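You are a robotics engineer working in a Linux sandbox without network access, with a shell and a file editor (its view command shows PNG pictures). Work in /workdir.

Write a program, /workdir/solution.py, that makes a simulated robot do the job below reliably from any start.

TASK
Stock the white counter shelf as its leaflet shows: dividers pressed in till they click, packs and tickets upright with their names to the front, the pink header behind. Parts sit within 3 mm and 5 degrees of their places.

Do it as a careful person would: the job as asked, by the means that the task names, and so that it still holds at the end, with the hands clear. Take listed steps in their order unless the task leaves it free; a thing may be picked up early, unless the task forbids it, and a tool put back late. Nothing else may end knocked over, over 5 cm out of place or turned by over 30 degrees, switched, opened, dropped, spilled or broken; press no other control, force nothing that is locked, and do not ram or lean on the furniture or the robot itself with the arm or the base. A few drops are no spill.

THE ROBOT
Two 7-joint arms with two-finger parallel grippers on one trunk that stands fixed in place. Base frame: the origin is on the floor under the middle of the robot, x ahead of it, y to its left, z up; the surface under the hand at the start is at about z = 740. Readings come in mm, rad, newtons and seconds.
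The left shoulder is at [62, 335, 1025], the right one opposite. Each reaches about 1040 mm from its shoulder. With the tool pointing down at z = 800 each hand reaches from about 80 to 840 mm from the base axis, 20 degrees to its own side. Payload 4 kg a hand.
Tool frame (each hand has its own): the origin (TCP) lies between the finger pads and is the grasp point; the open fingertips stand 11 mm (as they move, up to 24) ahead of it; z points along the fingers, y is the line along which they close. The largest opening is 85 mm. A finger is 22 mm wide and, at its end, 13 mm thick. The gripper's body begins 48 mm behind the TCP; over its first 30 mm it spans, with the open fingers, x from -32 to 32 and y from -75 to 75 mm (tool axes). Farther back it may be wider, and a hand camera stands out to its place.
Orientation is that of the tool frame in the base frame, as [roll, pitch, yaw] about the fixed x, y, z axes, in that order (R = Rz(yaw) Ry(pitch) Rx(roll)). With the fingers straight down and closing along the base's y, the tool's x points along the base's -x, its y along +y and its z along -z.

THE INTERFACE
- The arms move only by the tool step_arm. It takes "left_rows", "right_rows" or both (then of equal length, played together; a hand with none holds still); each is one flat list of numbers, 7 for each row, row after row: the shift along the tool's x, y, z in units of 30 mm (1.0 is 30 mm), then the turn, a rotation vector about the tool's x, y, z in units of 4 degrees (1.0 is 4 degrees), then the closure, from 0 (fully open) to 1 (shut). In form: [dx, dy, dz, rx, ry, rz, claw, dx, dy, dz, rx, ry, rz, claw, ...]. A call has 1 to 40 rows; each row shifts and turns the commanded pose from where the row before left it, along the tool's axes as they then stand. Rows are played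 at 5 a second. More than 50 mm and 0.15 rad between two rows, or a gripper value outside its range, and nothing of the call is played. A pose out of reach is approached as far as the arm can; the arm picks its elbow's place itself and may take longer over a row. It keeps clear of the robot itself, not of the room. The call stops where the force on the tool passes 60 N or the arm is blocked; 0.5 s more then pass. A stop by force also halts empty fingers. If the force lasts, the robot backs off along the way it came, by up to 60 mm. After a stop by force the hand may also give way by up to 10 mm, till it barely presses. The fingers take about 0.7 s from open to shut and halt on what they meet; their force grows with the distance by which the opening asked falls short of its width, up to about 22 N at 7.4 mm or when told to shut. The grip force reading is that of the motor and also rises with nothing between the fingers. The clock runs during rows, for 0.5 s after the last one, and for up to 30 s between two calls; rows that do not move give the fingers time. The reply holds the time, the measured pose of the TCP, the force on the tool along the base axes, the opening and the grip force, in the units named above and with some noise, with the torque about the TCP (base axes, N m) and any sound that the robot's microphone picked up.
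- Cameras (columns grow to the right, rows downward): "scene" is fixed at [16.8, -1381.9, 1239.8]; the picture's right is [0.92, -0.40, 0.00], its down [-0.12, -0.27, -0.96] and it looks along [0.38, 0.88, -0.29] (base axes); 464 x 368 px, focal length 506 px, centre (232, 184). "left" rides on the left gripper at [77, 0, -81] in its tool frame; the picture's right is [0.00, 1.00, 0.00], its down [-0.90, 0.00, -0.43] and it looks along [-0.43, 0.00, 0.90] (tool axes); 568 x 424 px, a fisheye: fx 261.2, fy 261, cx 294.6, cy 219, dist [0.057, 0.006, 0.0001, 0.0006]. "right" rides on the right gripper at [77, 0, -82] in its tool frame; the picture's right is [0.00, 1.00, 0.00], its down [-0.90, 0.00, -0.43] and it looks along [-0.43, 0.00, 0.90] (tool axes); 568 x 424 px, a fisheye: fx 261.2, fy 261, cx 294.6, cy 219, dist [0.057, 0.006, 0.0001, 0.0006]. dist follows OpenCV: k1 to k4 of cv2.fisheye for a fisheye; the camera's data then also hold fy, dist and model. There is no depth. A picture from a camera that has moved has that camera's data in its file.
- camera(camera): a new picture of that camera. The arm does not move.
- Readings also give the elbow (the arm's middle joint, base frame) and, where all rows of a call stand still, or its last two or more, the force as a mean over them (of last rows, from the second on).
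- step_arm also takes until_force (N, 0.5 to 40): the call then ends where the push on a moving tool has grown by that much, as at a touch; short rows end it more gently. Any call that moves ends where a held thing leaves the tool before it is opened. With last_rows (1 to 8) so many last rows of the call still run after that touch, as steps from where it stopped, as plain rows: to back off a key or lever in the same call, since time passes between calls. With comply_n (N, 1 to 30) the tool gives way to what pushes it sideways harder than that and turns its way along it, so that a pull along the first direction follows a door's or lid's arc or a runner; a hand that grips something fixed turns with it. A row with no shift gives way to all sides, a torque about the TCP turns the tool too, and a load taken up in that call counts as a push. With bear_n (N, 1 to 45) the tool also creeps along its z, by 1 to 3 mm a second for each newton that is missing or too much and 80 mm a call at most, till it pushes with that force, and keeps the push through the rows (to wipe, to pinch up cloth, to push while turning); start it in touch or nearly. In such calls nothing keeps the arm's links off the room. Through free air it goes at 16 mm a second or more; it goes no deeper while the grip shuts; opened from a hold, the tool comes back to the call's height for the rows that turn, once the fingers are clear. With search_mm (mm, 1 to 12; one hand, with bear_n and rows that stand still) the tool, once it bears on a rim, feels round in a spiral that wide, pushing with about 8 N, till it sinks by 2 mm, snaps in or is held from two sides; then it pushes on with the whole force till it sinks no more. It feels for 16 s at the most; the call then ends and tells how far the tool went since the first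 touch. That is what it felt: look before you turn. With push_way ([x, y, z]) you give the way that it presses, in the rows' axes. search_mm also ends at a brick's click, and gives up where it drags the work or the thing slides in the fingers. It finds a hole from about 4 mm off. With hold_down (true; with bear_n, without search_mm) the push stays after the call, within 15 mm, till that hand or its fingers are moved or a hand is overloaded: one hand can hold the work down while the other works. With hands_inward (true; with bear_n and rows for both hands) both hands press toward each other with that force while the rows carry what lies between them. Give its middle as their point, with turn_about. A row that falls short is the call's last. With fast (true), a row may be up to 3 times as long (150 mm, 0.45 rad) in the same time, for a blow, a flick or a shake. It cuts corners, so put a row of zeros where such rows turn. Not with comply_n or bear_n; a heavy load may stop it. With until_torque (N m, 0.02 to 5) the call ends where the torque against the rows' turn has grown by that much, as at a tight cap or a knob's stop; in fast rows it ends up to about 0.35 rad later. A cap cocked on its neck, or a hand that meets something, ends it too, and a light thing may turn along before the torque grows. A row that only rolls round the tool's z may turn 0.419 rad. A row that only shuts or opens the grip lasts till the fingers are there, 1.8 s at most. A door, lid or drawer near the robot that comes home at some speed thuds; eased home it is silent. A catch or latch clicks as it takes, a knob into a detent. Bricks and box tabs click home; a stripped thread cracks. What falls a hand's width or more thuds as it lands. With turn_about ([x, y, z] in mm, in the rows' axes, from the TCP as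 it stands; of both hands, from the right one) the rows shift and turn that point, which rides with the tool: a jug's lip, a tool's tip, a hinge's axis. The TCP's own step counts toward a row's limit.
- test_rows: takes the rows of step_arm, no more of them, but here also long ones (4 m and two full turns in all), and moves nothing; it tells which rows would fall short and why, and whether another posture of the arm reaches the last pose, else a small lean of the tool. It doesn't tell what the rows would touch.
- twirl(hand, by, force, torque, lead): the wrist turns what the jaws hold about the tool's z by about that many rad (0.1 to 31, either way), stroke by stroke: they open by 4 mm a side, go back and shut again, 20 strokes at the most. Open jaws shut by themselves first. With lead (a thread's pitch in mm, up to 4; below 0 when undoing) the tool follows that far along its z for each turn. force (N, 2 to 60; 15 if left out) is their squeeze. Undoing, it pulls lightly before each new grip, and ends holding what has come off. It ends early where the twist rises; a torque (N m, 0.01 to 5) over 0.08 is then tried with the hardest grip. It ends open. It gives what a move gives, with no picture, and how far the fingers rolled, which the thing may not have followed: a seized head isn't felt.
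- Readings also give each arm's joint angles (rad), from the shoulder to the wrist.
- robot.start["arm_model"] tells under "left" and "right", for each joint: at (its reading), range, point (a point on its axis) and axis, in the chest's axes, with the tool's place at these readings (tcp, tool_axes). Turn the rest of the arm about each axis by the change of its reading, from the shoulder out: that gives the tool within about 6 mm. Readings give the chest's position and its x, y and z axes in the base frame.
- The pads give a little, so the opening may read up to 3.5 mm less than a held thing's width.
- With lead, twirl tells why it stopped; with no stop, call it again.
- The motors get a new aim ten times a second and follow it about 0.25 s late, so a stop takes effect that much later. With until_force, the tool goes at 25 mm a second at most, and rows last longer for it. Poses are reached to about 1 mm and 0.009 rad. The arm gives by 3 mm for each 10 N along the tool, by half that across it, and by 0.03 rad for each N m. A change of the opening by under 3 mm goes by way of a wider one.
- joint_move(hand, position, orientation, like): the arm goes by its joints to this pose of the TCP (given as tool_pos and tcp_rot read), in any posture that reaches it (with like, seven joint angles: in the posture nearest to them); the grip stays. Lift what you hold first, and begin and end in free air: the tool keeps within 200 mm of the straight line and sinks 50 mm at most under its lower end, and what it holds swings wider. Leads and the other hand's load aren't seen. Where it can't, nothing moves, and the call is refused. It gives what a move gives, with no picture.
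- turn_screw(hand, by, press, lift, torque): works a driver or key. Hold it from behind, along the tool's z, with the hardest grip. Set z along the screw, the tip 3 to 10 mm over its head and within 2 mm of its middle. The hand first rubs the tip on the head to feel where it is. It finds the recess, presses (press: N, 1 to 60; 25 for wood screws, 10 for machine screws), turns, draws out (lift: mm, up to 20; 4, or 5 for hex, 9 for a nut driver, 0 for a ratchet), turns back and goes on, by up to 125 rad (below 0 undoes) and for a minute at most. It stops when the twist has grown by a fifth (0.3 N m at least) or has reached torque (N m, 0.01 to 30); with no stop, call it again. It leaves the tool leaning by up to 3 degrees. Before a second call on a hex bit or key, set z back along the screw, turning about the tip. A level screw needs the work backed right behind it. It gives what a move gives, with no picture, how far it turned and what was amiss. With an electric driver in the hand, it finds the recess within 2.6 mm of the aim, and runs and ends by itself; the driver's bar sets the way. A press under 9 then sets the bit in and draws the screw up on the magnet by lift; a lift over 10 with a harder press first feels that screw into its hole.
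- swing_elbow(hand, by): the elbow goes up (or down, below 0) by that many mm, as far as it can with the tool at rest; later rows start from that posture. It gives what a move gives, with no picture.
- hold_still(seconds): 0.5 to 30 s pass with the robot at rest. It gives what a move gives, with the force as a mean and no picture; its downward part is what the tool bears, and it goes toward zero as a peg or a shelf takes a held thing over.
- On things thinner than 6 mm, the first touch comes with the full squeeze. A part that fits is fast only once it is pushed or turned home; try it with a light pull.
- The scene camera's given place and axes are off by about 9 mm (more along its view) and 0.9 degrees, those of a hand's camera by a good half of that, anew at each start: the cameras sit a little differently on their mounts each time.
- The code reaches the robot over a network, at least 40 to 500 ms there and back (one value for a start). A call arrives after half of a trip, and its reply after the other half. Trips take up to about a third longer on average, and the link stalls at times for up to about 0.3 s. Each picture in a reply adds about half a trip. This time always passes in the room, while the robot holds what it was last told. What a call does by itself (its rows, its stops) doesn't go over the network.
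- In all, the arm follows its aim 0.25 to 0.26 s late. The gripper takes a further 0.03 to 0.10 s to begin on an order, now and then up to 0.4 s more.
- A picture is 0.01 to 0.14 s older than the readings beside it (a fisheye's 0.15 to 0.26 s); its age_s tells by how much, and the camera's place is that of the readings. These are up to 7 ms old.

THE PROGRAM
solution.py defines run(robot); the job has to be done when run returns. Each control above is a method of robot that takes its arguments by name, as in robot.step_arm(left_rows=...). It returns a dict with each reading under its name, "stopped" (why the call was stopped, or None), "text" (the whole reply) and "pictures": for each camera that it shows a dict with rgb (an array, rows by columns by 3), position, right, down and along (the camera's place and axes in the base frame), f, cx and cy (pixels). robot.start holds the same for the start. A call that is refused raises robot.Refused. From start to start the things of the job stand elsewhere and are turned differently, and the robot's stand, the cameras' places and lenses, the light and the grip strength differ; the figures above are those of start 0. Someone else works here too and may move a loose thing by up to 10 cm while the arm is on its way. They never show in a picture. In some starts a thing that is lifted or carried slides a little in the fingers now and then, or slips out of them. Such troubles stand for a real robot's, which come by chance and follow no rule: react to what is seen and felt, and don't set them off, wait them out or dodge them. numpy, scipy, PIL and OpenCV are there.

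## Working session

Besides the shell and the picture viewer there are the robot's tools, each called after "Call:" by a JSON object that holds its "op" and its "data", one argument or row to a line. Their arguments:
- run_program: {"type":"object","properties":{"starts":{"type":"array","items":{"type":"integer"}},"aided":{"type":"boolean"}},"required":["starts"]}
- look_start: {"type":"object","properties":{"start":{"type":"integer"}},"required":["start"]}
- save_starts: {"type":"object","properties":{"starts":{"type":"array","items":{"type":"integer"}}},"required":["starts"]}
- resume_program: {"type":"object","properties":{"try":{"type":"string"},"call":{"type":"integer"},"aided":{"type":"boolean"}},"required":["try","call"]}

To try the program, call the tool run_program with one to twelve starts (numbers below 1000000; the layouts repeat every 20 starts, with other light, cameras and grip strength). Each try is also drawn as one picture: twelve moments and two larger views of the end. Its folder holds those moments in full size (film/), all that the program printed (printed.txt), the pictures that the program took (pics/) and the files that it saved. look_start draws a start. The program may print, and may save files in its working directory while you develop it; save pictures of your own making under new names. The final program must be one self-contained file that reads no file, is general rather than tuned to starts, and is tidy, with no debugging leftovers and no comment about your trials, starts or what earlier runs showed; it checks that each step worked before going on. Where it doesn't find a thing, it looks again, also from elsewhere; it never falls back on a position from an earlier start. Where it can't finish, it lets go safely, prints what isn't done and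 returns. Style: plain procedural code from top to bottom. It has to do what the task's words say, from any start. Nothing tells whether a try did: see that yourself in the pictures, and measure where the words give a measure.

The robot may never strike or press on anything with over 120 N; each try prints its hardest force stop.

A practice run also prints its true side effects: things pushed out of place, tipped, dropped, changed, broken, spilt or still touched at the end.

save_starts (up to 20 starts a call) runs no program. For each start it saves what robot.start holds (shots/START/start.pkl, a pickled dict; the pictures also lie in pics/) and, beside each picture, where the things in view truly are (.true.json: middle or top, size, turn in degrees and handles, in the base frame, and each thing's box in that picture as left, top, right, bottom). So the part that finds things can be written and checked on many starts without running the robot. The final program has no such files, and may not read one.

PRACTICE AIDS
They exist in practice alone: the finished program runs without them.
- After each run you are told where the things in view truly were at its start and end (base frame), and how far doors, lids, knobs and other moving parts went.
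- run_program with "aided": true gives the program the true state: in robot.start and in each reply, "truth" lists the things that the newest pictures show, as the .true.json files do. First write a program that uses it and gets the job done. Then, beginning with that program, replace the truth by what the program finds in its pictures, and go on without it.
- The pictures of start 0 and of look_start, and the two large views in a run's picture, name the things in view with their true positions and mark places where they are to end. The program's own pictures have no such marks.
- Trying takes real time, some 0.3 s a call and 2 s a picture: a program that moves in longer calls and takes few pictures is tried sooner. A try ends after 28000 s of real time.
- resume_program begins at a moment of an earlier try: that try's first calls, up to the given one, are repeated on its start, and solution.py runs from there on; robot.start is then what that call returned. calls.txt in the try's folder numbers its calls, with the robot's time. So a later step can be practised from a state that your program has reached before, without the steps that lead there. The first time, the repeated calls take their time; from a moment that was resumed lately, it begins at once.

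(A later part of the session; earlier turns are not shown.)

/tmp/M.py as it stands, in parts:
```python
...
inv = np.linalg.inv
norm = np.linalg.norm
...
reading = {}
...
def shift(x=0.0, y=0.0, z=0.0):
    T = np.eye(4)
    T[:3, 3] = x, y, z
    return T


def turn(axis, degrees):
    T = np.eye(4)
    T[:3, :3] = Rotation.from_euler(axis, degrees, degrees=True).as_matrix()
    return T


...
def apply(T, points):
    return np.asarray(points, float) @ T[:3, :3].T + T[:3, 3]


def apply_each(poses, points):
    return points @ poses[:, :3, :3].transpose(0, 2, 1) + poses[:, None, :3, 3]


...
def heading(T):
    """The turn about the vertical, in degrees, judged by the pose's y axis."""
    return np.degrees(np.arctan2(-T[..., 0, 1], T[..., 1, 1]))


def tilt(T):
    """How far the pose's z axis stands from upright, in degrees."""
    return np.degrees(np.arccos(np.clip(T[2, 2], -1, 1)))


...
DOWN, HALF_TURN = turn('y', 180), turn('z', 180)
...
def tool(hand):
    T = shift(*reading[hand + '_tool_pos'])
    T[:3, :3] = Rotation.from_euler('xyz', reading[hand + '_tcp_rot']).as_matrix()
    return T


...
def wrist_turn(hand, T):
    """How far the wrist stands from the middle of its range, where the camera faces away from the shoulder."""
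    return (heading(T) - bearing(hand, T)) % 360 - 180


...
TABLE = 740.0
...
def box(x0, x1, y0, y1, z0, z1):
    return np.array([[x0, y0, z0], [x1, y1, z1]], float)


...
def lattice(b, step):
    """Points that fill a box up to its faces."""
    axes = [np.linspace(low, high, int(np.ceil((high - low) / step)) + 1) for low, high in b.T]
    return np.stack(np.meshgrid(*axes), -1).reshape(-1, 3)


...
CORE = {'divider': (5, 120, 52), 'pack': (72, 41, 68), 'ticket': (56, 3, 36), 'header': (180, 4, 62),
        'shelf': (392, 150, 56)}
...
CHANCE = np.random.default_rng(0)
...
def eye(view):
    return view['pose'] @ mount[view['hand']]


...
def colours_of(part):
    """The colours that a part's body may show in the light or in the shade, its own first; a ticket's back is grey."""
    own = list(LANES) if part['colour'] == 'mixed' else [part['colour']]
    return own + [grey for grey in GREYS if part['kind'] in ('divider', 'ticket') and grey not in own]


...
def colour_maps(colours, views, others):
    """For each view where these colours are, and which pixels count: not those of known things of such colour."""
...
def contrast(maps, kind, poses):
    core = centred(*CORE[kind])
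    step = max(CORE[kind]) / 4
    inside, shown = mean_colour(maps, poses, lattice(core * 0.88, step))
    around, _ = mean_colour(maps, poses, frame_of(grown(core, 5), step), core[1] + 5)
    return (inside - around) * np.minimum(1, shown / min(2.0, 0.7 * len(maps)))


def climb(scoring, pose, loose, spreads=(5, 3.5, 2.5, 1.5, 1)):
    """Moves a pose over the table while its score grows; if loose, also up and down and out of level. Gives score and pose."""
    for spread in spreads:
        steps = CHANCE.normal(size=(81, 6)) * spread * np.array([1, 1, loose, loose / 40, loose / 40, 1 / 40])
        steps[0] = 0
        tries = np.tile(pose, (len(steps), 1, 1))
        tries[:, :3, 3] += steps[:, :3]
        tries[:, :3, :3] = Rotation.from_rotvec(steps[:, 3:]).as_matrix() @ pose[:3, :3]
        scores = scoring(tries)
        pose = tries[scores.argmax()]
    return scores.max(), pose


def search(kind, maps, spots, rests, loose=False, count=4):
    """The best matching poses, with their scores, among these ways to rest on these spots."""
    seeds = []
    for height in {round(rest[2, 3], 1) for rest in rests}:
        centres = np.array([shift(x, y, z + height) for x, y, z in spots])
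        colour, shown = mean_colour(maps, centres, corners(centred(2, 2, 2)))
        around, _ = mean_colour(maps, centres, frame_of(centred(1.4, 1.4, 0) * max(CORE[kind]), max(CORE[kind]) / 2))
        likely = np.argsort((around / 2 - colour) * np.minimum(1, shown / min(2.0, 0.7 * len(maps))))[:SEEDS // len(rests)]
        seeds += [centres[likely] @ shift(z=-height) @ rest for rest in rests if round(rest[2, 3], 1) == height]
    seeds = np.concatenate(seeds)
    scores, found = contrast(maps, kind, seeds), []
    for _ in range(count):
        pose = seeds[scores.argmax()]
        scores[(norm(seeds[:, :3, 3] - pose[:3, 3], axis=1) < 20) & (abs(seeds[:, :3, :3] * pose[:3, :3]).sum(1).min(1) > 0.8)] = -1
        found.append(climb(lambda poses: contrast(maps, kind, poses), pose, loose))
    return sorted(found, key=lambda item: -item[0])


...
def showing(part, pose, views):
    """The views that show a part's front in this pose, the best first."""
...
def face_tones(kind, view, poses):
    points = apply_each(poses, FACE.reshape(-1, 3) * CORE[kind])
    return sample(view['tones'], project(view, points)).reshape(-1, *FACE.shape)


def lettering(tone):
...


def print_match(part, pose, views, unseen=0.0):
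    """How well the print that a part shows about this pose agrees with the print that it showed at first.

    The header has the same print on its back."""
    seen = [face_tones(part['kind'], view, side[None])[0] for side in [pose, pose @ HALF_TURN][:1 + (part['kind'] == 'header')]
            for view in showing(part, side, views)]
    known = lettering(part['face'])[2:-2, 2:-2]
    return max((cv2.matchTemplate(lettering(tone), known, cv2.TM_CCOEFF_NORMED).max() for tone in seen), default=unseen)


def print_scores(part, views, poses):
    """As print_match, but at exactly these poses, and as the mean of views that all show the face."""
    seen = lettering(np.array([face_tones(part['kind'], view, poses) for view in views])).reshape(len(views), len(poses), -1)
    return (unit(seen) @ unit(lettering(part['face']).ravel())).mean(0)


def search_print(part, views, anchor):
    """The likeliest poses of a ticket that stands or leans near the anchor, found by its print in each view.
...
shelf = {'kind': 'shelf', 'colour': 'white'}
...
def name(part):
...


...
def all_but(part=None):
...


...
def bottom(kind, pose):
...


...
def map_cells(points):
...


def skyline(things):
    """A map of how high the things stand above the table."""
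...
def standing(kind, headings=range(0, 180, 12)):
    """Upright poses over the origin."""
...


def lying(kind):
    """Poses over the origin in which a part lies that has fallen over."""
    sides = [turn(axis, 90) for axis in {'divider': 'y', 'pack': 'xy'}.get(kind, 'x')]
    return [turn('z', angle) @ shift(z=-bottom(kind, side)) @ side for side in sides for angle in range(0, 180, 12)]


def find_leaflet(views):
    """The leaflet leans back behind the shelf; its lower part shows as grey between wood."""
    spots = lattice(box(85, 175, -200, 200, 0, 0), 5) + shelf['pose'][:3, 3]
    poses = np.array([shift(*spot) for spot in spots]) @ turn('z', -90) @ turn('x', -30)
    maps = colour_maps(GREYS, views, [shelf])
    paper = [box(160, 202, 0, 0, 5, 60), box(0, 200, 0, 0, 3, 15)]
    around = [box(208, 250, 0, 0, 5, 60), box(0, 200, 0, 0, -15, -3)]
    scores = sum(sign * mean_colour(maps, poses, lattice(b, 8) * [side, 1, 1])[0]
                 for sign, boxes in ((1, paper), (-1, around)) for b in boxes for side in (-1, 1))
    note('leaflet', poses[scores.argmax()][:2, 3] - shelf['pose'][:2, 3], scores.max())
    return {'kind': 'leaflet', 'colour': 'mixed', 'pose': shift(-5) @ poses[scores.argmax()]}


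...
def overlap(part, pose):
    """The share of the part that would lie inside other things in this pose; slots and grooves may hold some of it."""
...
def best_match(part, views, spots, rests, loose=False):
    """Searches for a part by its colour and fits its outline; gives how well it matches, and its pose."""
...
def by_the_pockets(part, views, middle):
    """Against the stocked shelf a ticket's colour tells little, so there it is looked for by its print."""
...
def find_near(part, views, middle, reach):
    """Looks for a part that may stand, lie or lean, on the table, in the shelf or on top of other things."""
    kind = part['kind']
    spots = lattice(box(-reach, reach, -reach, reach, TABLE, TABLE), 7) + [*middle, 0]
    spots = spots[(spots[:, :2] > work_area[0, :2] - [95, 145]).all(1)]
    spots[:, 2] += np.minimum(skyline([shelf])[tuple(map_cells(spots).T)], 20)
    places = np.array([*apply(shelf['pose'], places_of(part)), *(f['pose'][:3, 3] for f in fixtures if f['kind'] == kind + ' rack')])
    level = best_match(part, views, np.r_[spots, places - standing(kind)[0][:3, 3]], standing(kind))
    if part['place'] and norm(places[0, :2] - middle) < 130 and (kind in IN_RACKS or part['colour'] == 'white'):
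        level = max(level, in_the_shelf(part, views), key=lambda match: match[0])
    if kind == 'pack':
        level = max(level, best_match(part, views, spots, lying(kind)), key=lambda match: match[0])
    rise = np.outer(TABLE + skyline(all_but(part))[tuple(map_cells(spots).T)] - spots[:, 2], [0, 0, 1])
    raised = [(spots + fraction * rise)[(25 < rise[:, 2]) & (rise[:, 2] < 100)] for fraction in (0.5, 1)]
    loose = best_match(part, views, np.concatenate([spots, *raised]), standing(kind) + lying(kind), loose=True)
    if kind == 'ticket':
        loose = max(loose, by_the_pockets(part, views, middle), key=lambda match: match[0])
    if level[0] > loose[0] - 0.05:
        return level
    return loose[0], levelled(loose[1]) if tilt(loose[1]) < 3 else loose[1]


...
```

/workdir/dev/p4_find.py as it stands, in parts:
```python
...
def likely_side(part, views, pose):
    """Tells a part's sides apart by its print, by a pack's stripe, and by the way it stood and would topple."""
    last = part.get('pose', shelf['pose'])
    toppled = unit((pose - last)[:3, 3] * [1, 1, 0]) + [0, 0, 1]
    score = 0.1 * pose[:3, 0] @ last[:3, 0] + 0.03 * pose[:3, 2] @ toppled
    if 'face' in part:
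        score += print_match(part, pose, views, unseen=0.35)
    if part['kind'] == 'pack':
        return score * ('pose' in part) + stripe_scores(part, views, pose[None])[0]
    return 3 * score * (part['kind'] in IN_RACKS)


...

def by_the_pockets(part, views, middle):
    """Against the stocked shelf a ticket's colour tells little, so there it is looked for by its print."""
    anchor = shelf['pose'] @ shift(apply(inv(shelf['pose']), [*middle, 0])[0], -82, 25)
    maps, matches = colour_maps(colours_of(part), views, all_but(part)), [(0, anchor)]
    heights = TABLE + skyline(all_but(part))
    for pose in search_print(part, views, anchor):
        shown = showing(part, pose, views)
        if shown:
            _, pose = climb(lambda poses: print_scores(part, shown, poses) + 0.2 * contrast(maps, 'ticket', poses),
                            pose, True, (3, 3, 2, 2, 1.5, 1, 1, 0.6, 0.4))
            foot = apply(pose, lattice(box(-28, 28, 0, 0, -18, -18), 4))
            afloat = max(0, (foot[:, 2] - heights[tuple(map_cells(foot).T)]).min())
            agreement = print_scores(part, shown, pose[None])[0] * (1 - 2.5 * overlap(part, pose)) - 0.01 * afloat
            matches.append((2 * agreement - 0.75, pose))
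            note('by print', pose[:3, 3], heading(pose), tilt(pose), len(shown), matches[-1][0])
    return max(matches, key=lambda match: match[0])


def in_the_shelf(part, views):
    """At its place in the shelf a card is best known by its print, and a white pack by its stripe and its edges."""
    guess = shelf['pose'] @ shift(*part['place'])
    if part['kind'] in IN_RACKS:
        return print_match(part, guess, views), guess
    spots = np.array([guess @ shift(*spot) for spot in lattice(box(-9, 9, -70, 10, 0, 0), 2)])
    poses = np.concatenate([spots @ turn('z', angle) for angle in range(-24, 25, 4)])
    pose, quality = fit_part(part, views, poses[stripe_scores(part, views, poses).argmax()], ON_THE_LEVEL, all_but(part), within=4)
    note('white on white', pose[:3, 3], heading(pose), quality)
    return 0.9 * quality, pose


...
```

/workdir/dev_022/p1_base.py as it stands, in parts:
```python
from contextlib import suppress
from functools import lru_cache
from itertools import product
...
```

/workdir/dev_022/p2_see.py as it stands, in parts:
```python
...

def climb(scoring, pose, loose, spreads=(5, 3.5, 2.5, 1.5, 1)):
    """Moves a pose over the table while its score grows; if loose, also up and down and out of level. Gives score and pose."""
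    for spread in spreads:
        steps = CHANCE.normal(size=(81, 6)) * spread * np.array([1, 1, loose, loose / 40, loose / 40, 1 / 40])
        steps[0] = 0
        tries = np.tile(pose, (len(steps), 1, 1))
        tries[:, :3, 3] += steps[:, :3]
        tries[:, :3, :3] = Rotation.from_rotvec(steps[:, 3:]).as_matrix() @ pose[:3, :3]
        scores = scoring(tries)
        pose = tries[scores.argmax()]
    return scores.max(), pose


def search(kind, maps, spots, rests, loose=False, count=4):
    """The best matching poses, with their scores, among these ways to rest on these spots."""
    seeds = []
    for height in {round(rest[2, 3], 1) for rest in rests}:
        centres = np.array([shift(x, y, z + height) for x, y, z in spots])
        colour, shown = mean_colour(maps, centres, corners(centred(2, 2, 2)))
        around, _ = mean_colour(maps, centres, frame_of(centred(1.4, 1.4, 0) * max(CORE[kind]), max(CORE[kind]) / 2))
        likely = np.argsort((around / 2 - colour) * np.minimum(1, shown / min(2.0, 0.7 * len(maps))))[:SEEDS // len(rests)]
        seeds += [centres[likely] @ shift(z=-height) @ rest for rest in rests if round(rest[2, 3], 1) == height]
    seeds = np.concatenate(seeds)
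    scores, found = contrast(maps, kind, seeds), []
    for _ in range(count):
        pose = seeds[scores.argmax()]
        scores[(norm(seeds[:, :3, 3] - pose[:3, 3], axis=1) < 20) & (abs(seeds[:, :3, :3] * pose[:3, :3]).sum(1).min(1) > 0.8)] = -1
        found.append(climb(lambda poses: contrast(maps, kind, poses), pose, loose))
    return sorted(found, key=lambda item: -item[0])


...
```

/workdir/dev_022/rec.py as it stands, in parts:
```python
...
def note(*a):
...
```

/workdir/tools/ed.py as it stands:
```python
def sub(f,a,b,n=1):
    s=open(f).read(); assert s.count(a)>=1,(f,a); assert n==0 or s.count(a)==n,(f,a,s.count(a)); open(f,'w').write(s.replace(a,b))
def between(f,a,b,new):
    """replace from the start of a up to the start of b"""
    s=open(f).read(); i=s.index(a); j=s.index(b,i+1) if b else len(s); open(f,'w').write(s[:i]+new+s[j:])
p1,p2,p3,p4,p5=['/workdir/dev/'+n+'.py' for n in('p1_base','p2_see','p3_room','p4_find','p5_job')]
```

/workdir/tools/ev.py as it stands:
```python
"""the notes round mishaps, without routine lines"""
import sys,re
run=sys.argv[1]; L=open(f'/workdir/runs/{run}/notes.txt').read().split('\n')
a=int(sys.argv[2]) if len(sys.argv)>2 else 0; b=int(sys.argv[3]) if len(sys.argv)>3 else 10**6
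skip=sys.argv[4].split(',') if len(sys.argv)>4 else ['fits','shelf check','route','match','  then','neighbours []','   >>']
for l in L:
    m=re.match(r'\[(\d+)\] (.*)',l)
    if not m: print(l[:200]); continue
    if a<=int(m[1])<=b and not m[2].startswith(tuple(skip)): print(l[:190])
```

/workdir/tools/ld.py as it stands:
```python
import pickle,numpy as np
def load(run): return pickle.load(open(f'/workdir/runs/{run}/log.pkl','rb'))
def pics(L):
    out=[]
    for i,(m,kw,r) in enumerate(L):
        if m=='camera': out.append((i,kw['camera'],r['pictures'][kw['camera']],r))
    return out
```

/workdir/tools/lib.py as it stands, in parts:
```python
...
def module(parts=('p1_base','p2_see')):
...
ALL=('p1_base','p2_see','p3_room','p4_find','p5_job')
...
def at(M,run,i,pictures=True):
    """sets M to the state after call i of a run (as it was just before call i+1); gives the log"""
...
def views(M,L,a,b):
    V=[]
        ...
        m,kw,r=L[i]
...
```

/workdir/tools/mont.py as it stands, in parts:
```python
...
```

```bash
cd /workdir/tools; python - <<'E'
from ed import *
# climb on while it gets better
between(p2,"    for spread in spreads:\n        steps = CHANCE","def search(",'''    for spread in spreads:
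        for _ in range(3):
            steps = CHANCE.normal(size=(81, 6)) * spread * np.array([1, 1, loose, loose / 40, loose / 40, 1 / 40])
            steps[0] = 0
            tries = np.tile(pose, (len(steps), 1, 1))
            tries[:, :3, 3] += steps[:, :3]
            tries[:, :3, :3] = Rotation.from_rotvec(steps[:, 3:]).as_matrix() @ pose[:3, :3]
            scores = scoring(tries)
            pose = tries[scores.argmax()]
            if scores.max() < scores[0] + 0.02:
                break
    return scores.max(), pose


''')
between(p4,"def lying(kind):","def find_leaflet",'''def lying(kind, leans=(90,)):
    """Poses over the origin in which a part has fallen over by so many degrees."""
    sides = [turn(axis, lean) for axis in {'divider': 'y', 'pack': 'xy'}.get(kind, 'x') for lean in leans]
    return [turn('z', angle) @ shift(z=-bottom(kind, side)) @ side for side in sides for angle in range(0, 180, 12)]


''')
sub(p4,"""    loose = best_match(part, views, np.concatenate([spots, *raised]), standing(kind) + lying(kind), loose=True)
""","""    rests = standing(kind) + lying(kind, (90,) if kind == 'pack' else (-60, -30, 30, 60, 90))
    loose = best_match(part, views, np.concatenate([spots, *raised]), rests, loose=True)
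""")
# a plain face is no print
between(p2,"def print_match(","def print_scores",'''def print_match(part, pose, views, unseen=0.0):
    """How well the print that a part shows about this pose agrees with the print that it showed at first.

    A faint pattern counts for little. The header has the same print on its back."""
    sides = [pose, pose @ HALF_TURN][:1 + (part['kind'] == 'header')]
    seen = [lettering(face_tones(part['kind'], view, side[None])[0]) for side in sides for view in showing(part, side, views)]
    known = lettering(part['face'])[2:-2, 2:-2]
    return max((cv2.matchTemplate(letters, known, cv2.TM_CCOEFF_NORMED).max() * min(1, 2 * letters.std() / known.std())
                for letters in seen), default=unseen)


''')
E
cat > t41.py <<'E'
"""offline: find_near again for each recorded find_again (runs with faces in their states)"""
from lib import *
import re,time
M=module(ALL);N=[];M.note=lambda *a:N.append(a)
def cases(run,word):
    for l in open(f'/workdir/runs/{run}/notes.txt'):
        m=re.match(r'\[(\d+)\] again (\w+ ?\w*) \[.*?\] \S+ \S+ (\S+)',l)
        if m and re.search(word,m[2]):
            i=int(m[1]);L=at(M,run,i-1)
            cams=[j for j in range(i-14,i+1) if L[j][0]=='camera'][-4:]
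            V=views(M,L,cams[0],i)
            c=[p for p in M.parts if M.name(p)==m[2].strip() and p['place'] and not p['done']]
            mid=np.mean([v['tool'][:2,3] for v in V],0)
            p=min(c,key=lambda p:np.linalg.norm(p['pose'][:2,3]-mid))
            tr=[t for v in V for t in v['truth'] or [] if p['kind'] in t['name'] and (p['colour'] in t['name'] or p['kind']=='divider')]
            yield i,float(m[3]),p,V,tr,mid
if __name__=='__main__':
  for run in sys.argv[2:]:
    for i,m0,p,V,tr,mid in cases(run,sys.argv[1]):
        p['lost']=True;N.clear();t0=time.time()
        match,pose=M.find_near(p,V,mid,130)
        t=min(tr,key=lambda t:np.linalg.norm(t['centre']-pose[:3,3])) if tr else None
        flips=[pose,pose@M.HALF_TURN,pose@M.turn('x',180),pose@M.turn('y',180)]
        pm=[round(float(M.print_match(p,f,V,unseen=-1)),2) for f in flips] if 'face' in p else None
        xa=np.degrees(np.arctan2(pose[1,0],pose[0,0]))
        print(run[4:],i,M.name(p),'%.2f (%.2f)'%(match,m0),t and (pose[:3,3]-t['centre']).round(1),t and round((xa-t['yaw']+180)%360-180),round(M.tilt(pose)),t and t['tilt'],pm,'%.0fs'%(time.time()-t0),flush=True)
E
(OMP_NUM_THREADS=1 python t41.py "." 022_start5 022_start13 022_start14 022_start17 022_start2 > /tmp/a0.txt 2>&1 &  OMP_NUM_THREADS=1 python t41.py "." 022_start8 022_start18 022_start15 > /tmp/a3.txt 2>&1; wait); cat /tmp/a0.txt /tmp/a3.txt | cut -c1-200
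```

```text
start5 90 divider 0.85 (0.85) [ 0. -1.  0.] 180 0 0 None 3s
start5 218 white pack 0.83 (0.83) [ 0.1 -0.5 -0.2] 0 0 0 [0.89, -1.0, -1.0, 0.54] 6s
start5 466 white pack 0.85 (0.85) [-1.4 -0.1 -0.2] 0 0 0 [0.77, 0.14, 0.26, 0.5] 6s
start5 573 black ticket 0.92 (0.92) [-0.1 -0.9  1.7] 0 96 90 [-1.0, 0.01, 0.01, -1.0] 4s
start5 588 black ticket 0.89 (0.89) [ 0.5 -1.3  1.1] 0 86 90 [-1.0, 0.0, 0.02, -1.0] 4s
start5 613 black ticket 0.81 (0.81) [ 0.8 -0.8  0.5] 0 84 90 [-1.0, 0.01, 0.02, -1.0] 5s
start5 701 yellow ticket 0.78 (0.78) [ 0.3 -1.3  0. ] 0 0 0 [0.92, 0.29, 0.02, 0.27] 4s
start5 740 pink header 0.67 (0.86) [  1.1 -20.2   0. ] 0 0 0 [-1.0, -1.0, -1.0, -1.0] 3s
start5 749 pink header 0.82 (0.82) [ 0.3 -0.5  0. ] 0 0 0 [0.97, 0.97, -0.04, -0.04] 2s
start13 355 blue ticket 0.87 (0.87) [-0.5 -0.4  0. ] 0 0 0 [0.81, 0.51, -0.12, 0.01] 4s
start13 398 white ticket 0.93 (0.93) [ 0.2 -0.8  0. ] 0 0 0 [0.84, 0.27, -0.06, 0.06] 3s
start13 474 pink header 0.97 (0.97) [ 0.2 -0.3  0. ] 0 0 0 [0.98, 0.98, 0.19, 0.19] 3s
start14 135 divider 0.87 (0.88) [-234.6  -54.   -11. ] -15 0 0 None 2s
start14 182 white pack 0.88 (0.87) [ 0.4 -0.2 -0.2] 0 0 0 [0.96, 0.11, 0.27, 0.43] 6s
start14 191 white pack 0.89 (0.88) [ 0.3 -0.4 -0.2] -1 0 0 [0.96, 0.18, 0.22, 0.49] 6s
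start14 377 blue pack 0.85 (0.85) [ 0.5 -1.3 -0.2] 0 0 0 [0.87, 0.4, 0.25, 0.5] 7s
start14 428 black pack 0.63 (0.62) [ 0.3 -1.6  0. ] 0 90 90 [0.91, -1.0, -1.0, 0.46] 6s
start14 477 black pack 0.64 (0.64) [ 0.5 -0.5 -0.2] 0 0 0 [0.94, 0.25, 0.09, 0.37] 7s
start14 581 blue ticket 0.89 (0.89) [ 0.1 -1.3  0. ] 0 0 0 [0.9, 0.27, 0.29, -0.06] 8s
start14 632 white ticket 0.94 (0.94) [ 0.8 -0.2  2. ] 0 95 90 [-1.0, 0.37, -0.46, -1.0] 4s
start14 651 white ticket 0.95 (0.95) [ 0.5 -0.5  1. ] 1 90 90 [-1.0, 0.1, 0.01, -1.0] 4s
start14 711 black ticket 0.82 (0.82) [ 0.5 -0.6  0. ] 0 0 0 [0.48, 0.07, 0.09, 0.16] 6s
start14 785 pink header 0.97 (0.97) [ 0.4 -1.1  0.1] 0 0 0 [0.94, 0.94, -0.0, -0.0] 3s
start14 794 pink header 0.93 (0.93) [ 0.7 -0.8 -0.3] 0 0 0 [0.95, 0.95, 0.0, 0.0] 3s
start17 416 white ticket 0.94 (0.94) [-0.6 -0.   0. ] 0 0 0 [0.88, 0.54, -0.32, -0.22] 4s
start17 454 black ticket 0.93 (0.94) [-0.7 -0.8  0.1] 1 88 90 [0.92, -1.0, -1.0, 0.02] 5s
start17 470 black ticket 0.86 (0.88) [-0.8 -0.7 -0.5] 0 90 90 [0.91, -1.0, -1.0, 0.0] 4s
start17 550 pink header 0.96 (0.96) [-0.6  0.1  0.3] 0 92 90 [0.88, 0.88, 0.17, 0.17] 4s
start17 611 blue pack 0.86 (0.86) [-0.2 -0.4 -0.2] 0 0 0 [0.42, -1.0, -1.0, 0.12] 9s
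start17 626 blue pack 0.86 (0.86) [-0.6  0.3 -0.2] 0 0 0 [0.66, 0.24, -1.0, 0.06] 8s
start2 259 yellow pack 0.82 (0.82) [ 1.   0.1 -0.2] -1 0 0 None 7s
start2 506 yellow ticket 0.80 (0.80) [0.5 0.3 0. ] 0 0 0 [0.9, 0.13, -0.07, -0.03] 4s
start2 515 yellow ticket 0.80 (0.80) [ 0.6 -0.   0. ] 1 0 0 [0.95, 0.14, -0.08, 0.18] 8s
start2 554 pink header 0.65 (0.65) [-6.5 55.1  1.5] 1 32 35 [0.42, 0.42, 0.09, 0.09] 3s
start2 563 pink header 0.85 (0.42) [0.6 1.2 0.1] 0 35 35 [0.96, 0.96, -0.05, -0.05] 3s
start2 572 pink header 0.88 (0.65) [1.2 0.8 0.2] 0 32 35 [0.94, 0.94, -0.12, -0.12] 4s
start2 581 pink header 0.87 (0.61) [ 0.6  1.  -0.1] 0 35 35 [0.96, 0.96, 0.03, 0.03] 3s
start2 752 pink header 0.66 (0.38) [  2.4 -22.9  -0.1] 0 34 33 [0.45, 0.45, 0.34, 0.34] 3s
start2 761 pink header 0.84 (0.83) [ 0.3  1.  -0.5] 0 107 105 [0.92, 0.92, 0.22, 0.22] 4s
start2 778 pink header 0.79 (0.79) [ 0.4  0.9 -0.2] 0 92 92 [0.91, 0.91, 0.44, 0.44] 4s
start2 799 pink header 0.85 (0.84) [-0.1  0.4 -0. ] 0 89 90 [0.92, 0.92, 0.4, 0.4] 4s
start2 816 pink header 0.82 (0.82) [ 0.6 -0.1  0.6] 0 90 90 [0.9, 0.9, 0.32, 0.32] 4s
start8 107 divider 0.79 (0.84) [  46.6 -108.4    0. ] 152 0 0 None 3s
start8 127 divider 0.87 (0.82) [  43.1 -107.2    0.8] 167 0 0 None 3s
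start8 193 white pack 0.88 (0.89) [-1.  -0.3 -0.2] 0 0 0 [0.32, 0.13, 0.25, 0.26] 7s
start8 232 black pack 0.66 (0.66) [-1.1 -0.  -0.2] 0 0 0 [-1.0, 0.05, 0.09, -1.0] 6s
start8 241 black pack 0.59 (0.58) [-1.1 -0.5 -0.2] 0 0 0 [0.85, 0.01, 0.18, 0.58] 6s
start8 259 black pack 0.60 (0.60) [-1.  -0.1 -0.2] 0 0 0 [0.68, 0.03, -0.01, 0.29] 7s
start8 345 yellow pack 0.80 (0.80) [-0.6 -0.5 -0.2] 0 0 0 [0.89, 0.2, 0.42, 0.61] 9s
start8 434 blue pack 0.80 (0.80) [-0.4 -0.8 -0.2] 0 0 0 [0.73, 0.24, 0.32, 0.4] 8s
start8 518 white pack 0.85 (0.85) [-0.4 -0.7 -0.2] 0 0 0 [0.67, 0.31, 0.16, 0.14] 6s
start8 565 blue ticket 0.86 (0.86) [-0.3 -0.4  0. ] 0 0 0 [0.89, -1.0, -1.0, -0.02] 4s
start8 605 white ticket 0.95 (0.94) [-0.6 -0.7  0. ] 0 0 0 [-1.0, 0.13, -0.1, -1.0] 5s
start8 614 white ticket 0.93 (0.92) [-0.5 -0.5  0. ] 0 0 0 [0.94, 0.15, -0.09, -0.03] 6s
start8 658 black ticket 1.04 (1.11) [-2.   0.8  3.5] 0 0 0 [0.93, 0.14, -0.02, 0.07] 5s
start8 718 pink header 0.95 (0.95) [-0.2 -0.3  0. ] 0 0 0 [0.97, 0.97, 0.04, 0.04] 3s
start8 738 pink header 0.98 (0.98) [-0.5 -0.4  0.8] 0 93 90 [0.93, 0.93, 0.13, 0.13] 4s
start18 79 divider 0.75 (0.75) [-1.   1.  -0.2] 180 6 7 None 2s
start18 193 yellow pack 0.83 (0.82) [-0.8  0.4 -0.2] 0 0 0 [0.81, 0.41, 0.22, 0.6] 7s
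start18 202 yellow pack 0.82 (0.81) [-0.7  0.1 -0.2] 0 0 0 [0.85, 0.37, 0.29, 0.65] 7s
start18 322 blue pack 0.85 (0.85) [-0.8  0.7 -0.2] 0 0 0 [0.94, 0.25, 0.34, 0.69] 9s
start18 469 blue ticket 0.86 (0.86) [-0.6  0.9  0. ] 0 0 0 [0.92, 0.45, -0.22, -0.11] 3s
start18 566 yellow ticket 1.08 (1.09) [-3.1  1.   5.8] 2 4 4 [0.92, -1.0, -1.0, 0.21] 5s
start18 579 yellow ticket 1.03 (1.06) [-3.8  1.3  7.3] 1 0 4 [0.9, -1.0, -1.0, 0.28] 7s
start18 592 yellow ticket 1.09 (1.05) [ 0.   0.2 -0.7] -1 5 4 [0.92, -1.0, -1.0, 0.22] 5s
start18 605 yellow ticket 1.06 (1.08) [ 0.7  0.4 -1.5] 0 0 4 [0.91, -1.0, -1.0, 0.25] 8s
start18 618 yellow ticket 1.06 (1.10) [ 0.3  0.2 -1.1] -2 7 4 [0.91, -1.0, -1.0, 0.25] 4s
start18 642 pink header 0.89 (0.89) [-0.4  0.6  0. ] 0 0 0 [0.93, 0.93, -0.02, -0.02] 3s
start15 107 divider 0.74 (0.72) [ 0.2 -0.7 -0.1] 0 21 21 None 2s
start15 116 divider 0.72 (0.75) [ 0.4 -0.6 -0.5] 180 20 21 None 2s
start15 159 divider 0.85 (0.84) [-135.1   31.8    0.4] -164 11 0 None 2s
start15 200 white pack 0.89 (0.89) [ 0.2 -0.5 -0.2] 0 0 0 [0.91, 0.25, 0.25, 0.52] 6s
start15 314 blue pack 0.86 (0.86) [ 0.3  0.2 -0.2] 0 0 0 [0.89, 0.23, 0.37, 0.64] 7s
start15 387 yellow pack 0.78 (0.78) [ 1.2 -0.1  0. ] 0 90 90 None 7s
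start15 396 yellow pack 0.81 (0.81) [ 0.9 -0.2  0. ] 0 90 90 None 6s
start15 421 yellow pack 0.78 (0.78) [ 0.4 -0.4  0. ] -1 90 90 None 6s
start15 468 yellow pack 0.77 (0.77) [ 1.3  0.3 -0.2] 0 0 0 None 7s
start15 486 yellow pack 0.82 (0.82) [ 1.3 -0.5 -0.2] 0 0 0 None 7s
start15 569 white pack 0.88 (0.88) [ 1.2  0.2 -0.2] 0 0 0 [0.92, 0.31, 0.34, 0.54] 6s
start15 590 white pack 0.85 (0.85) [-1.  -1.8 -0.2] 0 0 0 [0.9, 0.27, 0.34, 0.46] 9s
start15 646 blue ticket 0.95 (0.95) [ 1.  -0.3  0.7] 0 109 104 [0.89, -1.0, -1.0, 0.14] 6s
start15 666 blue ticket 0.96 (0.96) [ 1.3 -0.6  1. ] 0 111 105 [0.93, -1.0, -1.0, 0.16] 6s
start15 695 white ticket 0.95 (0.94) [ 0.2 -0.6  0.2] 0 0 0 [0.91, 0.11, -0.06, -0.08] 9s
start15 711 white ticket 0.97 (0.97) [ 0.8 -0.4 -0.1] 0 108 104 [0.89, -1.0, -1.0, 0.04] 7s
start15 730 white ticket 0.96 (0.96) [ 0.7 -0.6  1.4] 0 111 106 [0.91, -1.0, -1.0, 0.03] 8s
start15 787 yellow ticket 0.83 (0.83) [0.5 0.1 0. ] 1 0 0 [0.88, 0.1, -0.08, 0.25] 7s
start15 821 blue ticket 0.95 (0.95) [ 0.9 -0.2  0.1] 0 111 106 [0.93, -1.0, -1.0, 0.16] 6s
start15 836 blue ticket 0.91 (0.91) [ 0.7 -0.8  1.5] 0 112 106 [0.89, -1.0, -1.0, 0.14] 5s
start15 855 blue ticket 0.96 (0.96) [ 0.7 -0.5  0.4] 0 112 108 [0.9, -1.0, -1.0, 0.15] 6s
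start15 876 blue ticket 0.95 (0.95) [ 0.6 -0.5 -0. ] 0 111 108 [0.9, -1.0, -1.0, 0.17] 5s
start15 894 blue ticket 0.92 (0.92) [1.3 0.1 1. ] 0 114 108 [0.91, -1.0, -1.0, 0.15] 4s
start15 913 white ticket 0.95 (0.95) [ 1.1 -0.3  0.9] 1 113 108 [0.9, -1.0, -1.0, 0.04] 6s
start15 928 white ticket 0.95 (0.95) [ 1.4 -0.   0.2] 0 112 107 [0.88, -1.0, -1.0, 0.04] 5s
start15 947 white ticket 0.96 (0.96) [ 0.8 -0.4  1.1] 0 113 108 [0.91, -1.0, -1.0, 0.03] 7s
start15 968 white ticket 0.96 (0.96) [ 0.8 -0.3  0.8] 0 113 108 [0.9, -1.0, -1.0, 0.0] 7s
start15 985 white ticket 0.95 (0.95) [ 0.5 -0.4  1.6] 0 110 105 [0.9, -1.0, -1.0, 0.07] 5s
start15 1015 pink header 0.96 (0.96) [ 1.2 -0.8  0. ] 0 0 0 [0.96, 0.96, -0.02, -0.02] 3s
```

```bash
cd /workdir/tools; python - <<'E'
from ed import *
sub(p2,"""        found.append(climb(lambda poses: contrast(maps, kind, poses), pose, loose))
""","""        lengthwise = np.array([shift(*np.eye(3)[np.argmax(CORE[kind])] * step) for step in range(-60, 61, 4)])
        slid = climb(scoring, pose, loose, (5, 3.5))[1] @ lengthwise
        found.append(climb(scoring, slid[scoring(slid).argmax()], loose, (2.5, 1.5, 1)))
""")
sub(p2,"    scores, found = contrast(maps, kind, seeds), []\n","    scoring = partial(contrast, maps, kind)\n    scores, found = scoring(seeds), []\n")
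sub(p2,"def climb(scoring, pose, loose, spreads=(5, 3.5, 2.5, 1.5, 1)):","def climb(scoring, pose, loose, spreads):")
sub(p1,"from functools import lru_cache","from functools import lru_cache, partial")
between(p4,'def by_the_pockets(','def in_the_shelf','''def by_the_pockets(part, views, middle):
    """Against the stocked shelf a ticket's colour tells little, so there it is looked for by its print."""
    anchor = shelf['pose'] @ shift(apply(inv(shelf['pose']), [*middle, 0])[0], -82, 25)
    maps, matches = colour_maps(colours_of(part), views, all_but(part)), [(0, anchor)]
    heights, foot = TABLE + skyline(all_but(part)), lattice(box(-28, 28, 0, 0, -18, -18), 4)
    for guess in search_print(part, views, anchor):
        shown = showing(part, guess, views)

        def scoring(poses):
            risen = abs(apply_each(poses, foot) - apply(guess, foot))[..., 2].mean(1)
            return print_scores(part, shown, poses) + 0.2 * contrast(maps, 'ticket', poses) - 0.02 * risen

        if shown:
            _, pose = climb(scoring, guess, True, (3, 3, 2, 2, 1.5, 1, 1, 0.6, 0.4))
            afloat = max(0, (apply(pose, foot)[:, 2] - heights[tuple(map_cells(apply(pose, foot)).T)]).min())
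            agreement = print_scores(part, shown, pose[None])[0] * (1 - 2.5 * overlap(part, pose)) - 0.01 * afloat
            matches.append((min(2 * agreement - 0.75, agreement - 0.04), pose))
            note('by print', pose[:3, 3], heading(pose), tilt(pose), len(shown), matches[-1][0])
    return max(matches, key=lambda match: match[0])


''')
sub(p4,"unseen=0.35)","unseen=0.5 if part['kind'] == 'ticket' else 0.35)")
E
(OMP_NUM_THREADS=1 python t41.py "header|divider" 022_start5 022_start13 022_start14 022_start17 022_start2 022_start8 022_start18 022_start15 > /tmp/a0.txt 2>&1 &  (OMP_NUM_THREADS=1 python t41.py "ticket" 022_start8 022_start18 022_start14;  OMP_NUM_THREADS=1 python t34.py "ticket" 021_start0 021_start3) > /tmp/a3.txt 2>&1; wait); cat /tmp/a0.txt /tmp/a3.txt | cut -c1-150
```

```text
start5 90 divider 0.85 (0.85) [ 0. -1.  0.] 180 0 0 None 2s
start5 740 pink header 0.86 (0.86) [ 0.1 -0.7  0. ] 0 0 0 [-1.0, -1.0, -1.0, -1.0] 4s
start5 749 pink header 0.82 (0.82) [ 0.3 -0.5  0. ] 0 0 0 [0.97, 0.97, -0.04, -0.04] 4s
start13 474 pink header 0.97 (0.97) [ 0.2 -0.3  0. ] 0 0 0 [0.98, 0.98, 0.19, 0.19] 3s
start14 135 divider 0.87 (0.88) [-234.6  -54.   -11. ] -15 0 0 None 2s
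start14 785 pink header 0.97 (0.97) [ 0.4 -1.1  0. ] 0 0 0 [0.94, 0.94, 0.0, 0.0] 3s
start14 794 pink header 0.93 (0.93) [ 0.7 -0.8 -0.3] 0 0 0 [0.95, 0.95, 0.0, 0.0] 3s
start17 550 pink header 0.96 (0.96) [-0.6  0.1  0.3] 0 92 90 [0.88, 0.88, 0.17, 0.17] 4s
start2 554 pink header 0.87 (0.65) [1.5 1.  0.8] 0 32 35 [0.91, 0.91, -0.17, -0.17] 4s
start2 563 pink header 0.85 (0.42) [0.6 1.2 0.1] 0 35 35 [0.96, 0.96, -0.05, -0.05] 5s
start2 572 pink header 0.88 (0.65) [1.2 0.8 0.2] 0 32 35 [0.94, 0.94, -0.12, -0.12] 4s
start2 581 pink header 0.88 (0.61) [ 0.6  1.  -0.1] 0 35 35 [0.96, 0.96, 0.03, 0.03] 3s
start2 752 pink header 0.53 (0.38) [ -5.6   6.3 -27.9] 0 39 33 [0.61, 0.61, 0.55, 0.55] 3s
start2 761 pink header 0.90 (0.83) [ 0.3  1.  -0.4] 0 107 105 [0.92, 0.92, 0.22, 0.22] 3s
start2 778 pink header 0.79 (0.79) [ 0.4  0.9 -0.2] 0 92 92 [0.91, 0.91, 0.44, 0.44] 4s
start2 799 pink header 0.85 (0.84) [-0.1  0.4 -0. ] 0 89 90 [0.92, 0.92, 0.4, 0.4] 4s
start2 816 pink header 0.82 (0.82) [ 0.6 -0.1  0.6] 0 90 90 [0.9, 0.9, 0.32, 0.32] 4s
start8 107 divider 0.79 (0.84) [  46.6 -108.4    0. ] 152 0 0 None 2s
start8 127 divider 0.82 (0.82) [  43.1 -107.2    0. ] -13 0 0 None 2s
start8 718 pink header 0.95 (0.95) [-0.2 -0.3  0. ] 0 0 0 [0.97, 0.97, 0.04, 0.04] 3s
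start8 738 pink header 0.98 (0.98) [-0.5 -0.4  0.8] 0 93 90 [0.93, 0.93, 0.13, 0.13] 4s
start18 79 divider 0.75 (0.75) [-1.   1.  -0.3] 0 6 7 None 2s
start18 642 pink header 0.89 (0.89) [-0.4  0.6  0. ] 0 0 0 [0.93, 0.93, -0.02, -0.02] 3s
start15 107 divider 0.75 (0.72) [ 0.2 -0.7 -0.1] 0 21 21 None 2s
start15 116 divider 0.77 (0.75) [ 0.4 -0.6 -0.5] 180 20 21 None 2s
start15 159 divider 0.85 (0.84) [-135.2   31.7    0.4] 16 11 0 None 2s
start15 1015 pink header 0.96 (0.96) [ 1.2 -0.8  0. ] 0 0 0 [0.96, 0.96, -0.02, -0.02] 4s
start8 565 blue ticket 0.86 (0.86) [-0.3 -0.4  0. ] 0 0 0 [0.89, -1.0, -1.0, -0.02] 4s
start8 605 white ticket 0.95 (0.94) [-0.6 -0.7  0. ] 0 0 0 [-1.0, 0.13, -0.1, -1.0] 6s
start8 614 white ticket 0.93 (0.92) [-0.5 -0.5  0. ] 0 0 0 [0.94, 0.15, -0.09, -0.02] 6s
start8 658 black ticket 0.89 (1.11) [-0.5 -0.1 -0.1] 0 0 0 [0.93, 0.05, 0.03, 0.07] 5s
start18 469 blue ticket 0.86 (0.86) [-0.6  0.9  0. ] 0 0 0 [0.92, 0.45, -0.22, -0.11] 4s
start18 566 yellow ticket 0.87 (1.09) [-1.4  1.1  0. ] 0 0 4 [0.87, -1.0, -1.0, 0.29] 5s
start18 579 yellow ticket 0.85 (1.06) [-1.4  1.1  0. ] 0 0 4 [0.85, -1.0, -1.0, 0.32] 7s
start18 592 yellow ticket 0.86 (1.05) [-1.4  1.1  0. ] 0 0 4 [0.86, -1.0, -1.0, 0.28] 5s
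start18 605 yellow ticket 0.90 (1.08) [-1.4  1.1  0. ] 0 0 4 [0.9, -1.0, -1.0, 0.31] 6s
start18 618 yellow ticket 0.87 (1.10) [-1.4  1.1  0. ] 0 0 4 [0.87, -1.0, -1.0, 0.31] 4s
start14 581 blue ticket 0.89 (0.89) [ 0.1 -1.3  0. ] 0 0 0 [0.9, 0.27, 0.29, -0.06] 7s
start14 632 white ticket 0.94 (0.94) [ 0.8 -0.2  2.1] 0 95 90 [-1.0, 0.37, -0.46, -1.0] 3s
start14 651 white ticket 0.95 (0.95) [ 0.5 -0.5  1. ] 1 90 90 [-1.0, 0.1, 0.01, -1.0] 5s
start14 711 black ticket 0.82 (0.82) [ 0.5 -0.6  0. ] 0 0 0 [0.48, 0.07, 0.09, 0.16] 5s
021_start0 pack faces [True, False, True, True, True, False, True, True]
696 yellow ticket 0.87 [ 421.3 -120.1  758.1] -93 0 x [-0.1 -1.   0. ] | true ([421.0, -121.0, 758.0], -94.0, 0) [0.91, -1.0, -1.0, 0.27] 4s
705 yellow ticket 0.59 [570.1   5.3 778. ] -93 0 x [-0.1 -1.   0. ] | true ([421.0, -121.0, 758.0], -94.0, 0) [-1.0, -1.0, -1.0, -1.0] 5s
714 yellow ticket 0.74 [ 421.6 -119.9  757.8] -94 4 x [-0.1 -1.   0. ] | true ([421.0, -121.0, 758.0], -94.0, 0) [0.73, 0.2, 0.03, 0.26] 4s
723 yellow ticket 0.90 [ 421.7 -119.8  757.8] -93 0 x [-0.1 -1.   0. ] | true ([421.0, -121.0, 758.0], -94.0, 0) [0.95, -1.0, -1.0, 0.31] 5s
829 black ticket 0.56 [ 424.7 -324.7  779.1] -92 5 x [-0. -1.  0.] | true ([424.0, -291.0, 769.0], -93.0, 0) [0.68, 0.21, 0.15, 0.27] 4s
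838 black ticket 0.66 [ 432.8 -290.4  771. ] -89 28 x [-0.  -1.   0.1] | true ([424.0, -291.0, 769.0], -93.0, 0) [-1.0, -1.0, -1.0, -1.0] 4s
852 black ticket 0.58 [ 424.2 -324.9  779.2] -93 5 x [-0. -1.  0.] | true ([424.0, -291.0, 769.0], -93.0, 0) [0.67, 0.09, 0.15, 0.26] 5s
021_start3 pack faces [True, False, True, False, True, False, True, False]
514 blue ticket 0.83 [ 468.5 -193.1  740.9] -114 86 x [ 0. -1. -0.] | true ([469.0, -192.0, 741.0], -89.0, 90) [-1.0, 0.1, -0.06, -1.0] 5s
529 blue ticket 0.90 [ 452.5 -185.6  741.7] -92 85 x [ 0. -1. -0.] | true ([452.0, -185.0, 741.0], -89.0, 90) [-1.0, 0.05, 0.04, -1.0] 4s
578 white ticket 0.78 [336.6  -3.  766. ] -90 0 x [ 0. -1.  0.] | true ([337.0, -2.0, 766.0], -90.0, 0) [0.88, 0.24, -0.0, -0.08] 7s
587 white ticket 0.85 [337.1  -3.  765.9] -90 0 x [ 0. -1. -0.] | true ([337.0, -2.0, 766.0], -90.0, 0) [0.91, 0.29, -0.1, -0.11] 5s
596 black ticket 0.67 [336.3  72.1 766. ] -90 0 x [ 0. -1.  0.] | true ([337.0, 73.0, 766.0], -90.0, 0) [0.92, 0.01, 0.08, -0.03] 7s
614 black ticket 0.83 [ 438.4 -176.2  758. ] -89 0 x [ 0. -1.  0.] | true ([439.0, -176.0, 758.0], -89.0, 0) [-1.0, 0.02, -0.01, -1.0] 4s
623 black ticket 0.84 [ 438.8 -176.2  758. ] -89 0 x [ 0. -1.  0.] | true ([439.0, -176.0, 758.0], -89.0, 0) [0.91, 0.0, 0.02, -0.07] 7s
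678 black ticket 0.75 [ 510.9 -289.7  768.5] -89 0 x [ 0. -1. -0.] | true ([511.0, -290.0, 769.0], -89.0, 0) [0.85, -1.0, -1.0, 0.07] 9s
687 black ticket 0.75 [ 510.7 -289.6  768.6] -90 0 x [-0. -1.  0.] | true ([511.0, -290.0, 769.0], -89.0, 0) [0.83, -1.0, -1.0, 0.03] 6s
700 black ticket 0.76 [ 510.6 -289.9  768.5] -89 0 x [ 0. -1.  0.] | true ([511.0, -290.0, 769.0], -89.0, 0) [0.87, -1.0, -1.0, -0.04] 7s
709 black ticket 0.73 [ 510.6 -289.7  768.6] -89 0 x [ 0. -1.  0.] | true ([511.0, -290.0, 769.0], -89.0, 0) [0.89, -1.0, -1.0, 0.11] 5s
718 white ticket 0.83 [336.7  -3.8 766. ] -90 0 x [ 0. -1.  0.] | true ([337.0, -3.0, 766.0], -90.0, 0) [0.89, 0.29, -0.02, -0.23] 6s
```

```bash
cd /workdir; S="fits,shelf check,match,neighbours,by print,print hits"; python tools/ev.py 022_start5 614 682 "$S" | cut -c1-190; echo; python tools/ev.py 022_start17 471 510 "$S" | cut -c1-190; cd tools; python - <<'E'
from lib import *
M=module(ALL)
for run,a,b in (('022_start5',628,652),('022_start17',484,505),('022_start14',668,684)):
    for i in range(a,b,2):
        L=at(M,run,i);T=M.tool('right');print(run,i,T[:3,3].round(),round(M.heading(T)),round(M.wrist_turn('right',T)),round(M.tilt(T)),np.round(M.reading['right_joint angles'],2))
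print(L[0][2]['arm_model']['right'])
E
```

```text
[618] hover black ticket [-1.14, -0.21, 2.3] 0.07 0.87 0.97 T[0.5, -0.3, -1.4] y-12 t90
[621] closed black ticket left [0.64, 1.12, 2.87] 36.2 [-0.1, 1.7, 6.4]
[621] route black ticket [444.53, -225.39] 40.0 40.0 40.0
[626] meeting [451.48, -20.0, 850.0] 0 [0.0, -3.5, 27.0] 41.25 53.17
[630] closed black ticket right [0.03, 0.18, -0.39] 55.7 [-2.5, -0.5, 0.9]
[637] route black ticket [473.79, -226.44] 40.0 46.0 46.0
[647] mouth black ticket 0 0 11.29 [0.2, 0.67, 11.3] [-0.3, 0.5, 0.8] T[0.3, -1.9, 11.0] y-2 t0
[648]    >> stopped in row 3 (right hand): it sank and bears again, or is held from two sides; the com ['the right tool went since the first touch: [-0.6, 1.5, -10.7]']
[648]   then 0.69 [-1.43, 0.13, 0.71] T[-1.6, -0.8, 0.0] y-1 t6
[657] measure black ticket [-0.39, -1.88, -0.13] [6.92, -0.03, -0.49] 0.9300000071525574 TRUE T[-1.0, -0.8, 0.0] y-0 t5
[660] hover black ticket [-0.16, 1.38, -0.17] 0.32 0.85 0.53 T[-0.5, -0.3, 0.2] y-0 t5
[663] closed black ticket right [-0.72, -0.02, -0.04] 55.9 [-0.4, -0.1, -0.2]
[663] route black ticket [488.24, -256.14] 46.0 46.0 46.0
[675] mouth black ticket 0 0 0.24 [-0.04, 0.57, 0.25] [-0.1, 0.3, 0.6] T[0.1, 0.2, 1.0] y1 t3
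[675]   then 0.24 [-0.04, 0.57, 0.25] T[0.1, 0.2, 1.0] y1 t3
[681] measure black ticket [0.21, -0.93, -0.04] [3.6, 0.02, 0.9] 0.949999988079071 TRUE T[-0.8, -0.3, 0.0] y0 t0


[474] hover black ticket [-3.23, 0.1, -0.19] -0.0 0.82 0.96 T[2.5, -0.5, 0.9] y-84 t90
[477] closed black ticket left [0.52, 0.35, 2.03] 35.9 [-1.6, 1.5, 8.1]
[477] route black ticket [403.84, -13.48] 40.0 40.0 40.0
[481] meeting [429.64, -20.0, 850.0] 0 [0.0, -3.5, 27.0] -137.25 51.1
[485] closed black ticket right [0.06, 0.28, -0.6] 55.7 [-2.1, -2.1, 1.7]
[492] route black ticket [430.95, -140.08] 40.0 46.0 46.0
[500] mouth black ticket 0 0 11.3 [-0.3, 0.81, 11.29] [-0.8, 0.2, -0.1] T[-0.6, 1.5, 11.0] y-2 t0
[501]    >> stopped in row 3 (right hand): it sank and bears again, or is held from two sides; the com ['the right tool went since the first touch: [-1.7, -0.2, -10.8]']
[501]   then 0.4 [0.29, -0.86, 0.42] T[0.5, 0.5, 0.0] y-0 t0
[510] measure black ticket [0.43, 0.02, -0.0] [-0.32, 0.0, -0.32] 0.9300000071525574 TRUE T[0.4, 0.4, 0.0] y-0 t0

022_start5 628 [452. -99. 923.] -90 59 135 [-0.43  0.6  -0.65  1.98 -0.7   0.68  2.02]
022_start5 630 [452. -42. 867.] -90 53 135 [-0.3   0.78 -0.71  2.   -0.77  0.43  2.08]
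022_start5 632 [452. -42. 867.] -90 53 135 [-0.3   0.78 -0.7   2.   -0.77  0.43  2.07]
022_start5 634 [452. -42. 867.] -90 53 135 [-0.3   0.78 -0.7   2.   -0.77  0.43  2.07]
022_start5 636 [452. -42. 867.] -90 53 135 [-0.3   0.78 -0.7   2.   -0.77  0.43  2.07]
022_start5 638 [ 472. -228.  831.] -169 -4 180 [ 0.55  0.58  0.45  1.91 -0.37  0.73  0.3 ]
022_start5 640 [ 520. -260.  825.] -177 -7 180 [ 0.46  0.66  0.47  1.77 -0.4   0.8   0.25]
022_start5 642 [ 520. -261.  809.] -177 -7 180 [ 0.46  0.7   0.47  1.78 -0.43  0.77  0.28]
022_start5 644 [ 520. -262.  810.] -177 -7 180 [ 0.46  0.69  0.47  1.78 -0.43  0.77  0.28]
022_start5 646 [ 520. -261.  807.] -177 -7 180 [ 0.45  0.7   0.47  1.78 -0.44  0.76  0.28]
022_start5 648 [ 519. -259.  796.] -176 -6 179 [ 0.45  0.71  0.45  1.79 -0.43  0.73  0.3 ]
022_start5 650 [ 520. -259.  834.] -176 -6 179 [ 0.47  0.65  0.48  1.76 -0.38  0.82  0.26]
022_start17 484 [429. -36. 870.] -90 51 135 [-0.26  0.72 -0.64  2.06 -0.95  0.45  2.22]
022_start17 486 [429. -36. 871.] -90 51 135 [-0.25  0.72 -0.64  2.06 -0.95  0.45  2.22]
022_start17 488 [429. -36. 871.] -90 51 135 [-0.26  0.72 -0.64  2.06 -0.95  0.45  2.22]
022_start17 490 [429. -36. 871.] -90 51 135 [-0.26  0.72 -0.64  2.06 -0.95  0.45  2.22]
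022_start17 492 [429. -36. 871.] -90 51 180 [ 0.77  0.57  0.14  1.69 -0.09  0.89  0.99]
022_start17 494 [ 484. -246.  826.] -3 165 180 [-0.01  0.61 -0.3   1.85  0.25  0.72  2.66]
022_start17 496 [ 484. -246.  810.] -2 166 180 [-0.    0.64 -0.29  1.87  0.27  0.67  2.65]
022_start17 498 [ 485. -246.  810.] -3 165 180 [-0.01  0.64 -0.29  1.86  0.27  0.68  2.65]
022_start17 500 [ 485. -246.  807.] -3 165 180 [-0.01  0.65 -0.29  1.86  0.27  0.68  2.65]
022_start17 502 [ 483. -246.  796.] -1 167 180 [ 0.    0.66 -0.28  1.88  0.3   0.64  2.64]
022_start17 504 [ 380. -480. 1019.] -60 145 180 [-0.53  0.15 -0.09  1.79  0.01  1.21  2.53]
022_start14 668 [486. -38. 869.] -90 55 135 [-0.26  0.8  -0.66  1.89 -0.69  0.5   1.98]
022_start14 670 [485. -37. 869.] -90 55 135 [-0.26  0.8  -0.66  1.88 -0.69  0.5   1.98]
022_start14 672 [485. -37. 869.] -90 55 135 [-0.26  0.8  -0.66  1.88 -0.69  0.5   1.98]
022_start14 674 [485. -37. 869.] -90 55 135 [-0.26  0.8  -0.66  1.88 -0.69  0.5   1.98]
022_start14 676 [504.  -1. 830.] 0 143 180 [ 0.45  0.82 -0.34  1.4   0.3   0.98  2.28]
022_start14 678 [548.  40. 826.] 0 143 180 [ 0.49  0.95 -0.34  1.12  0.3   1.12  2.31]
022_start14 680 [548.  40. 810.] 0 143 180 [ 0.49  0.97 -0.34  1.14  0.31  1.09  2.31]
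022_start14 682 [548.  40. 807.] 0 143 180 [ 0.49  0.97 -0.34  1.14  0.31  1.08  2.31]
{'at': [-0.16441, 0.30177, -0.79936, 1.42681, 0.2152, 1.50203, 2.51484], 'range': [[-3.05433, 3.05433], [-2.19911, 2.19911], [-3.05433, 3.05433], [0.03491, 2.53073], [-3.05433, 3.05433], [-2.04204, 2.04204], [-3.05433, 3.05433]], 'point': [[60.0, -330.0, -128.4], [59.1, -335.3, 0.0], [119.8, -351.8, 200.9], [177.9, -357.0, 403.1], [342.7, -229.9, 390.2], [428.2, -167.8, 383.0], [428.2, -167.6, 215.6]], 'axis': [[0.0, 0.0, 1.0], [0.1636, 0.9865, 0.0], [-0.2933, 0.0486, -0.9548], [-0.5612, 0.7998, 0.2131], [-0.808, -0.5852, 0.0682], [-0.5865, 0.8099, 0.0001], [-0.0003, -0.0003, 1.0]], 'slides': [False, False, False, False, False, False, False], 'tcp': [428.2, -167.5, 73.5], 'tool_axes': [[-1.0, 0.0, -0.0003], [0.0, 1.0, 0.0004], [0.0003, 0.0003, -1.0]]}
```

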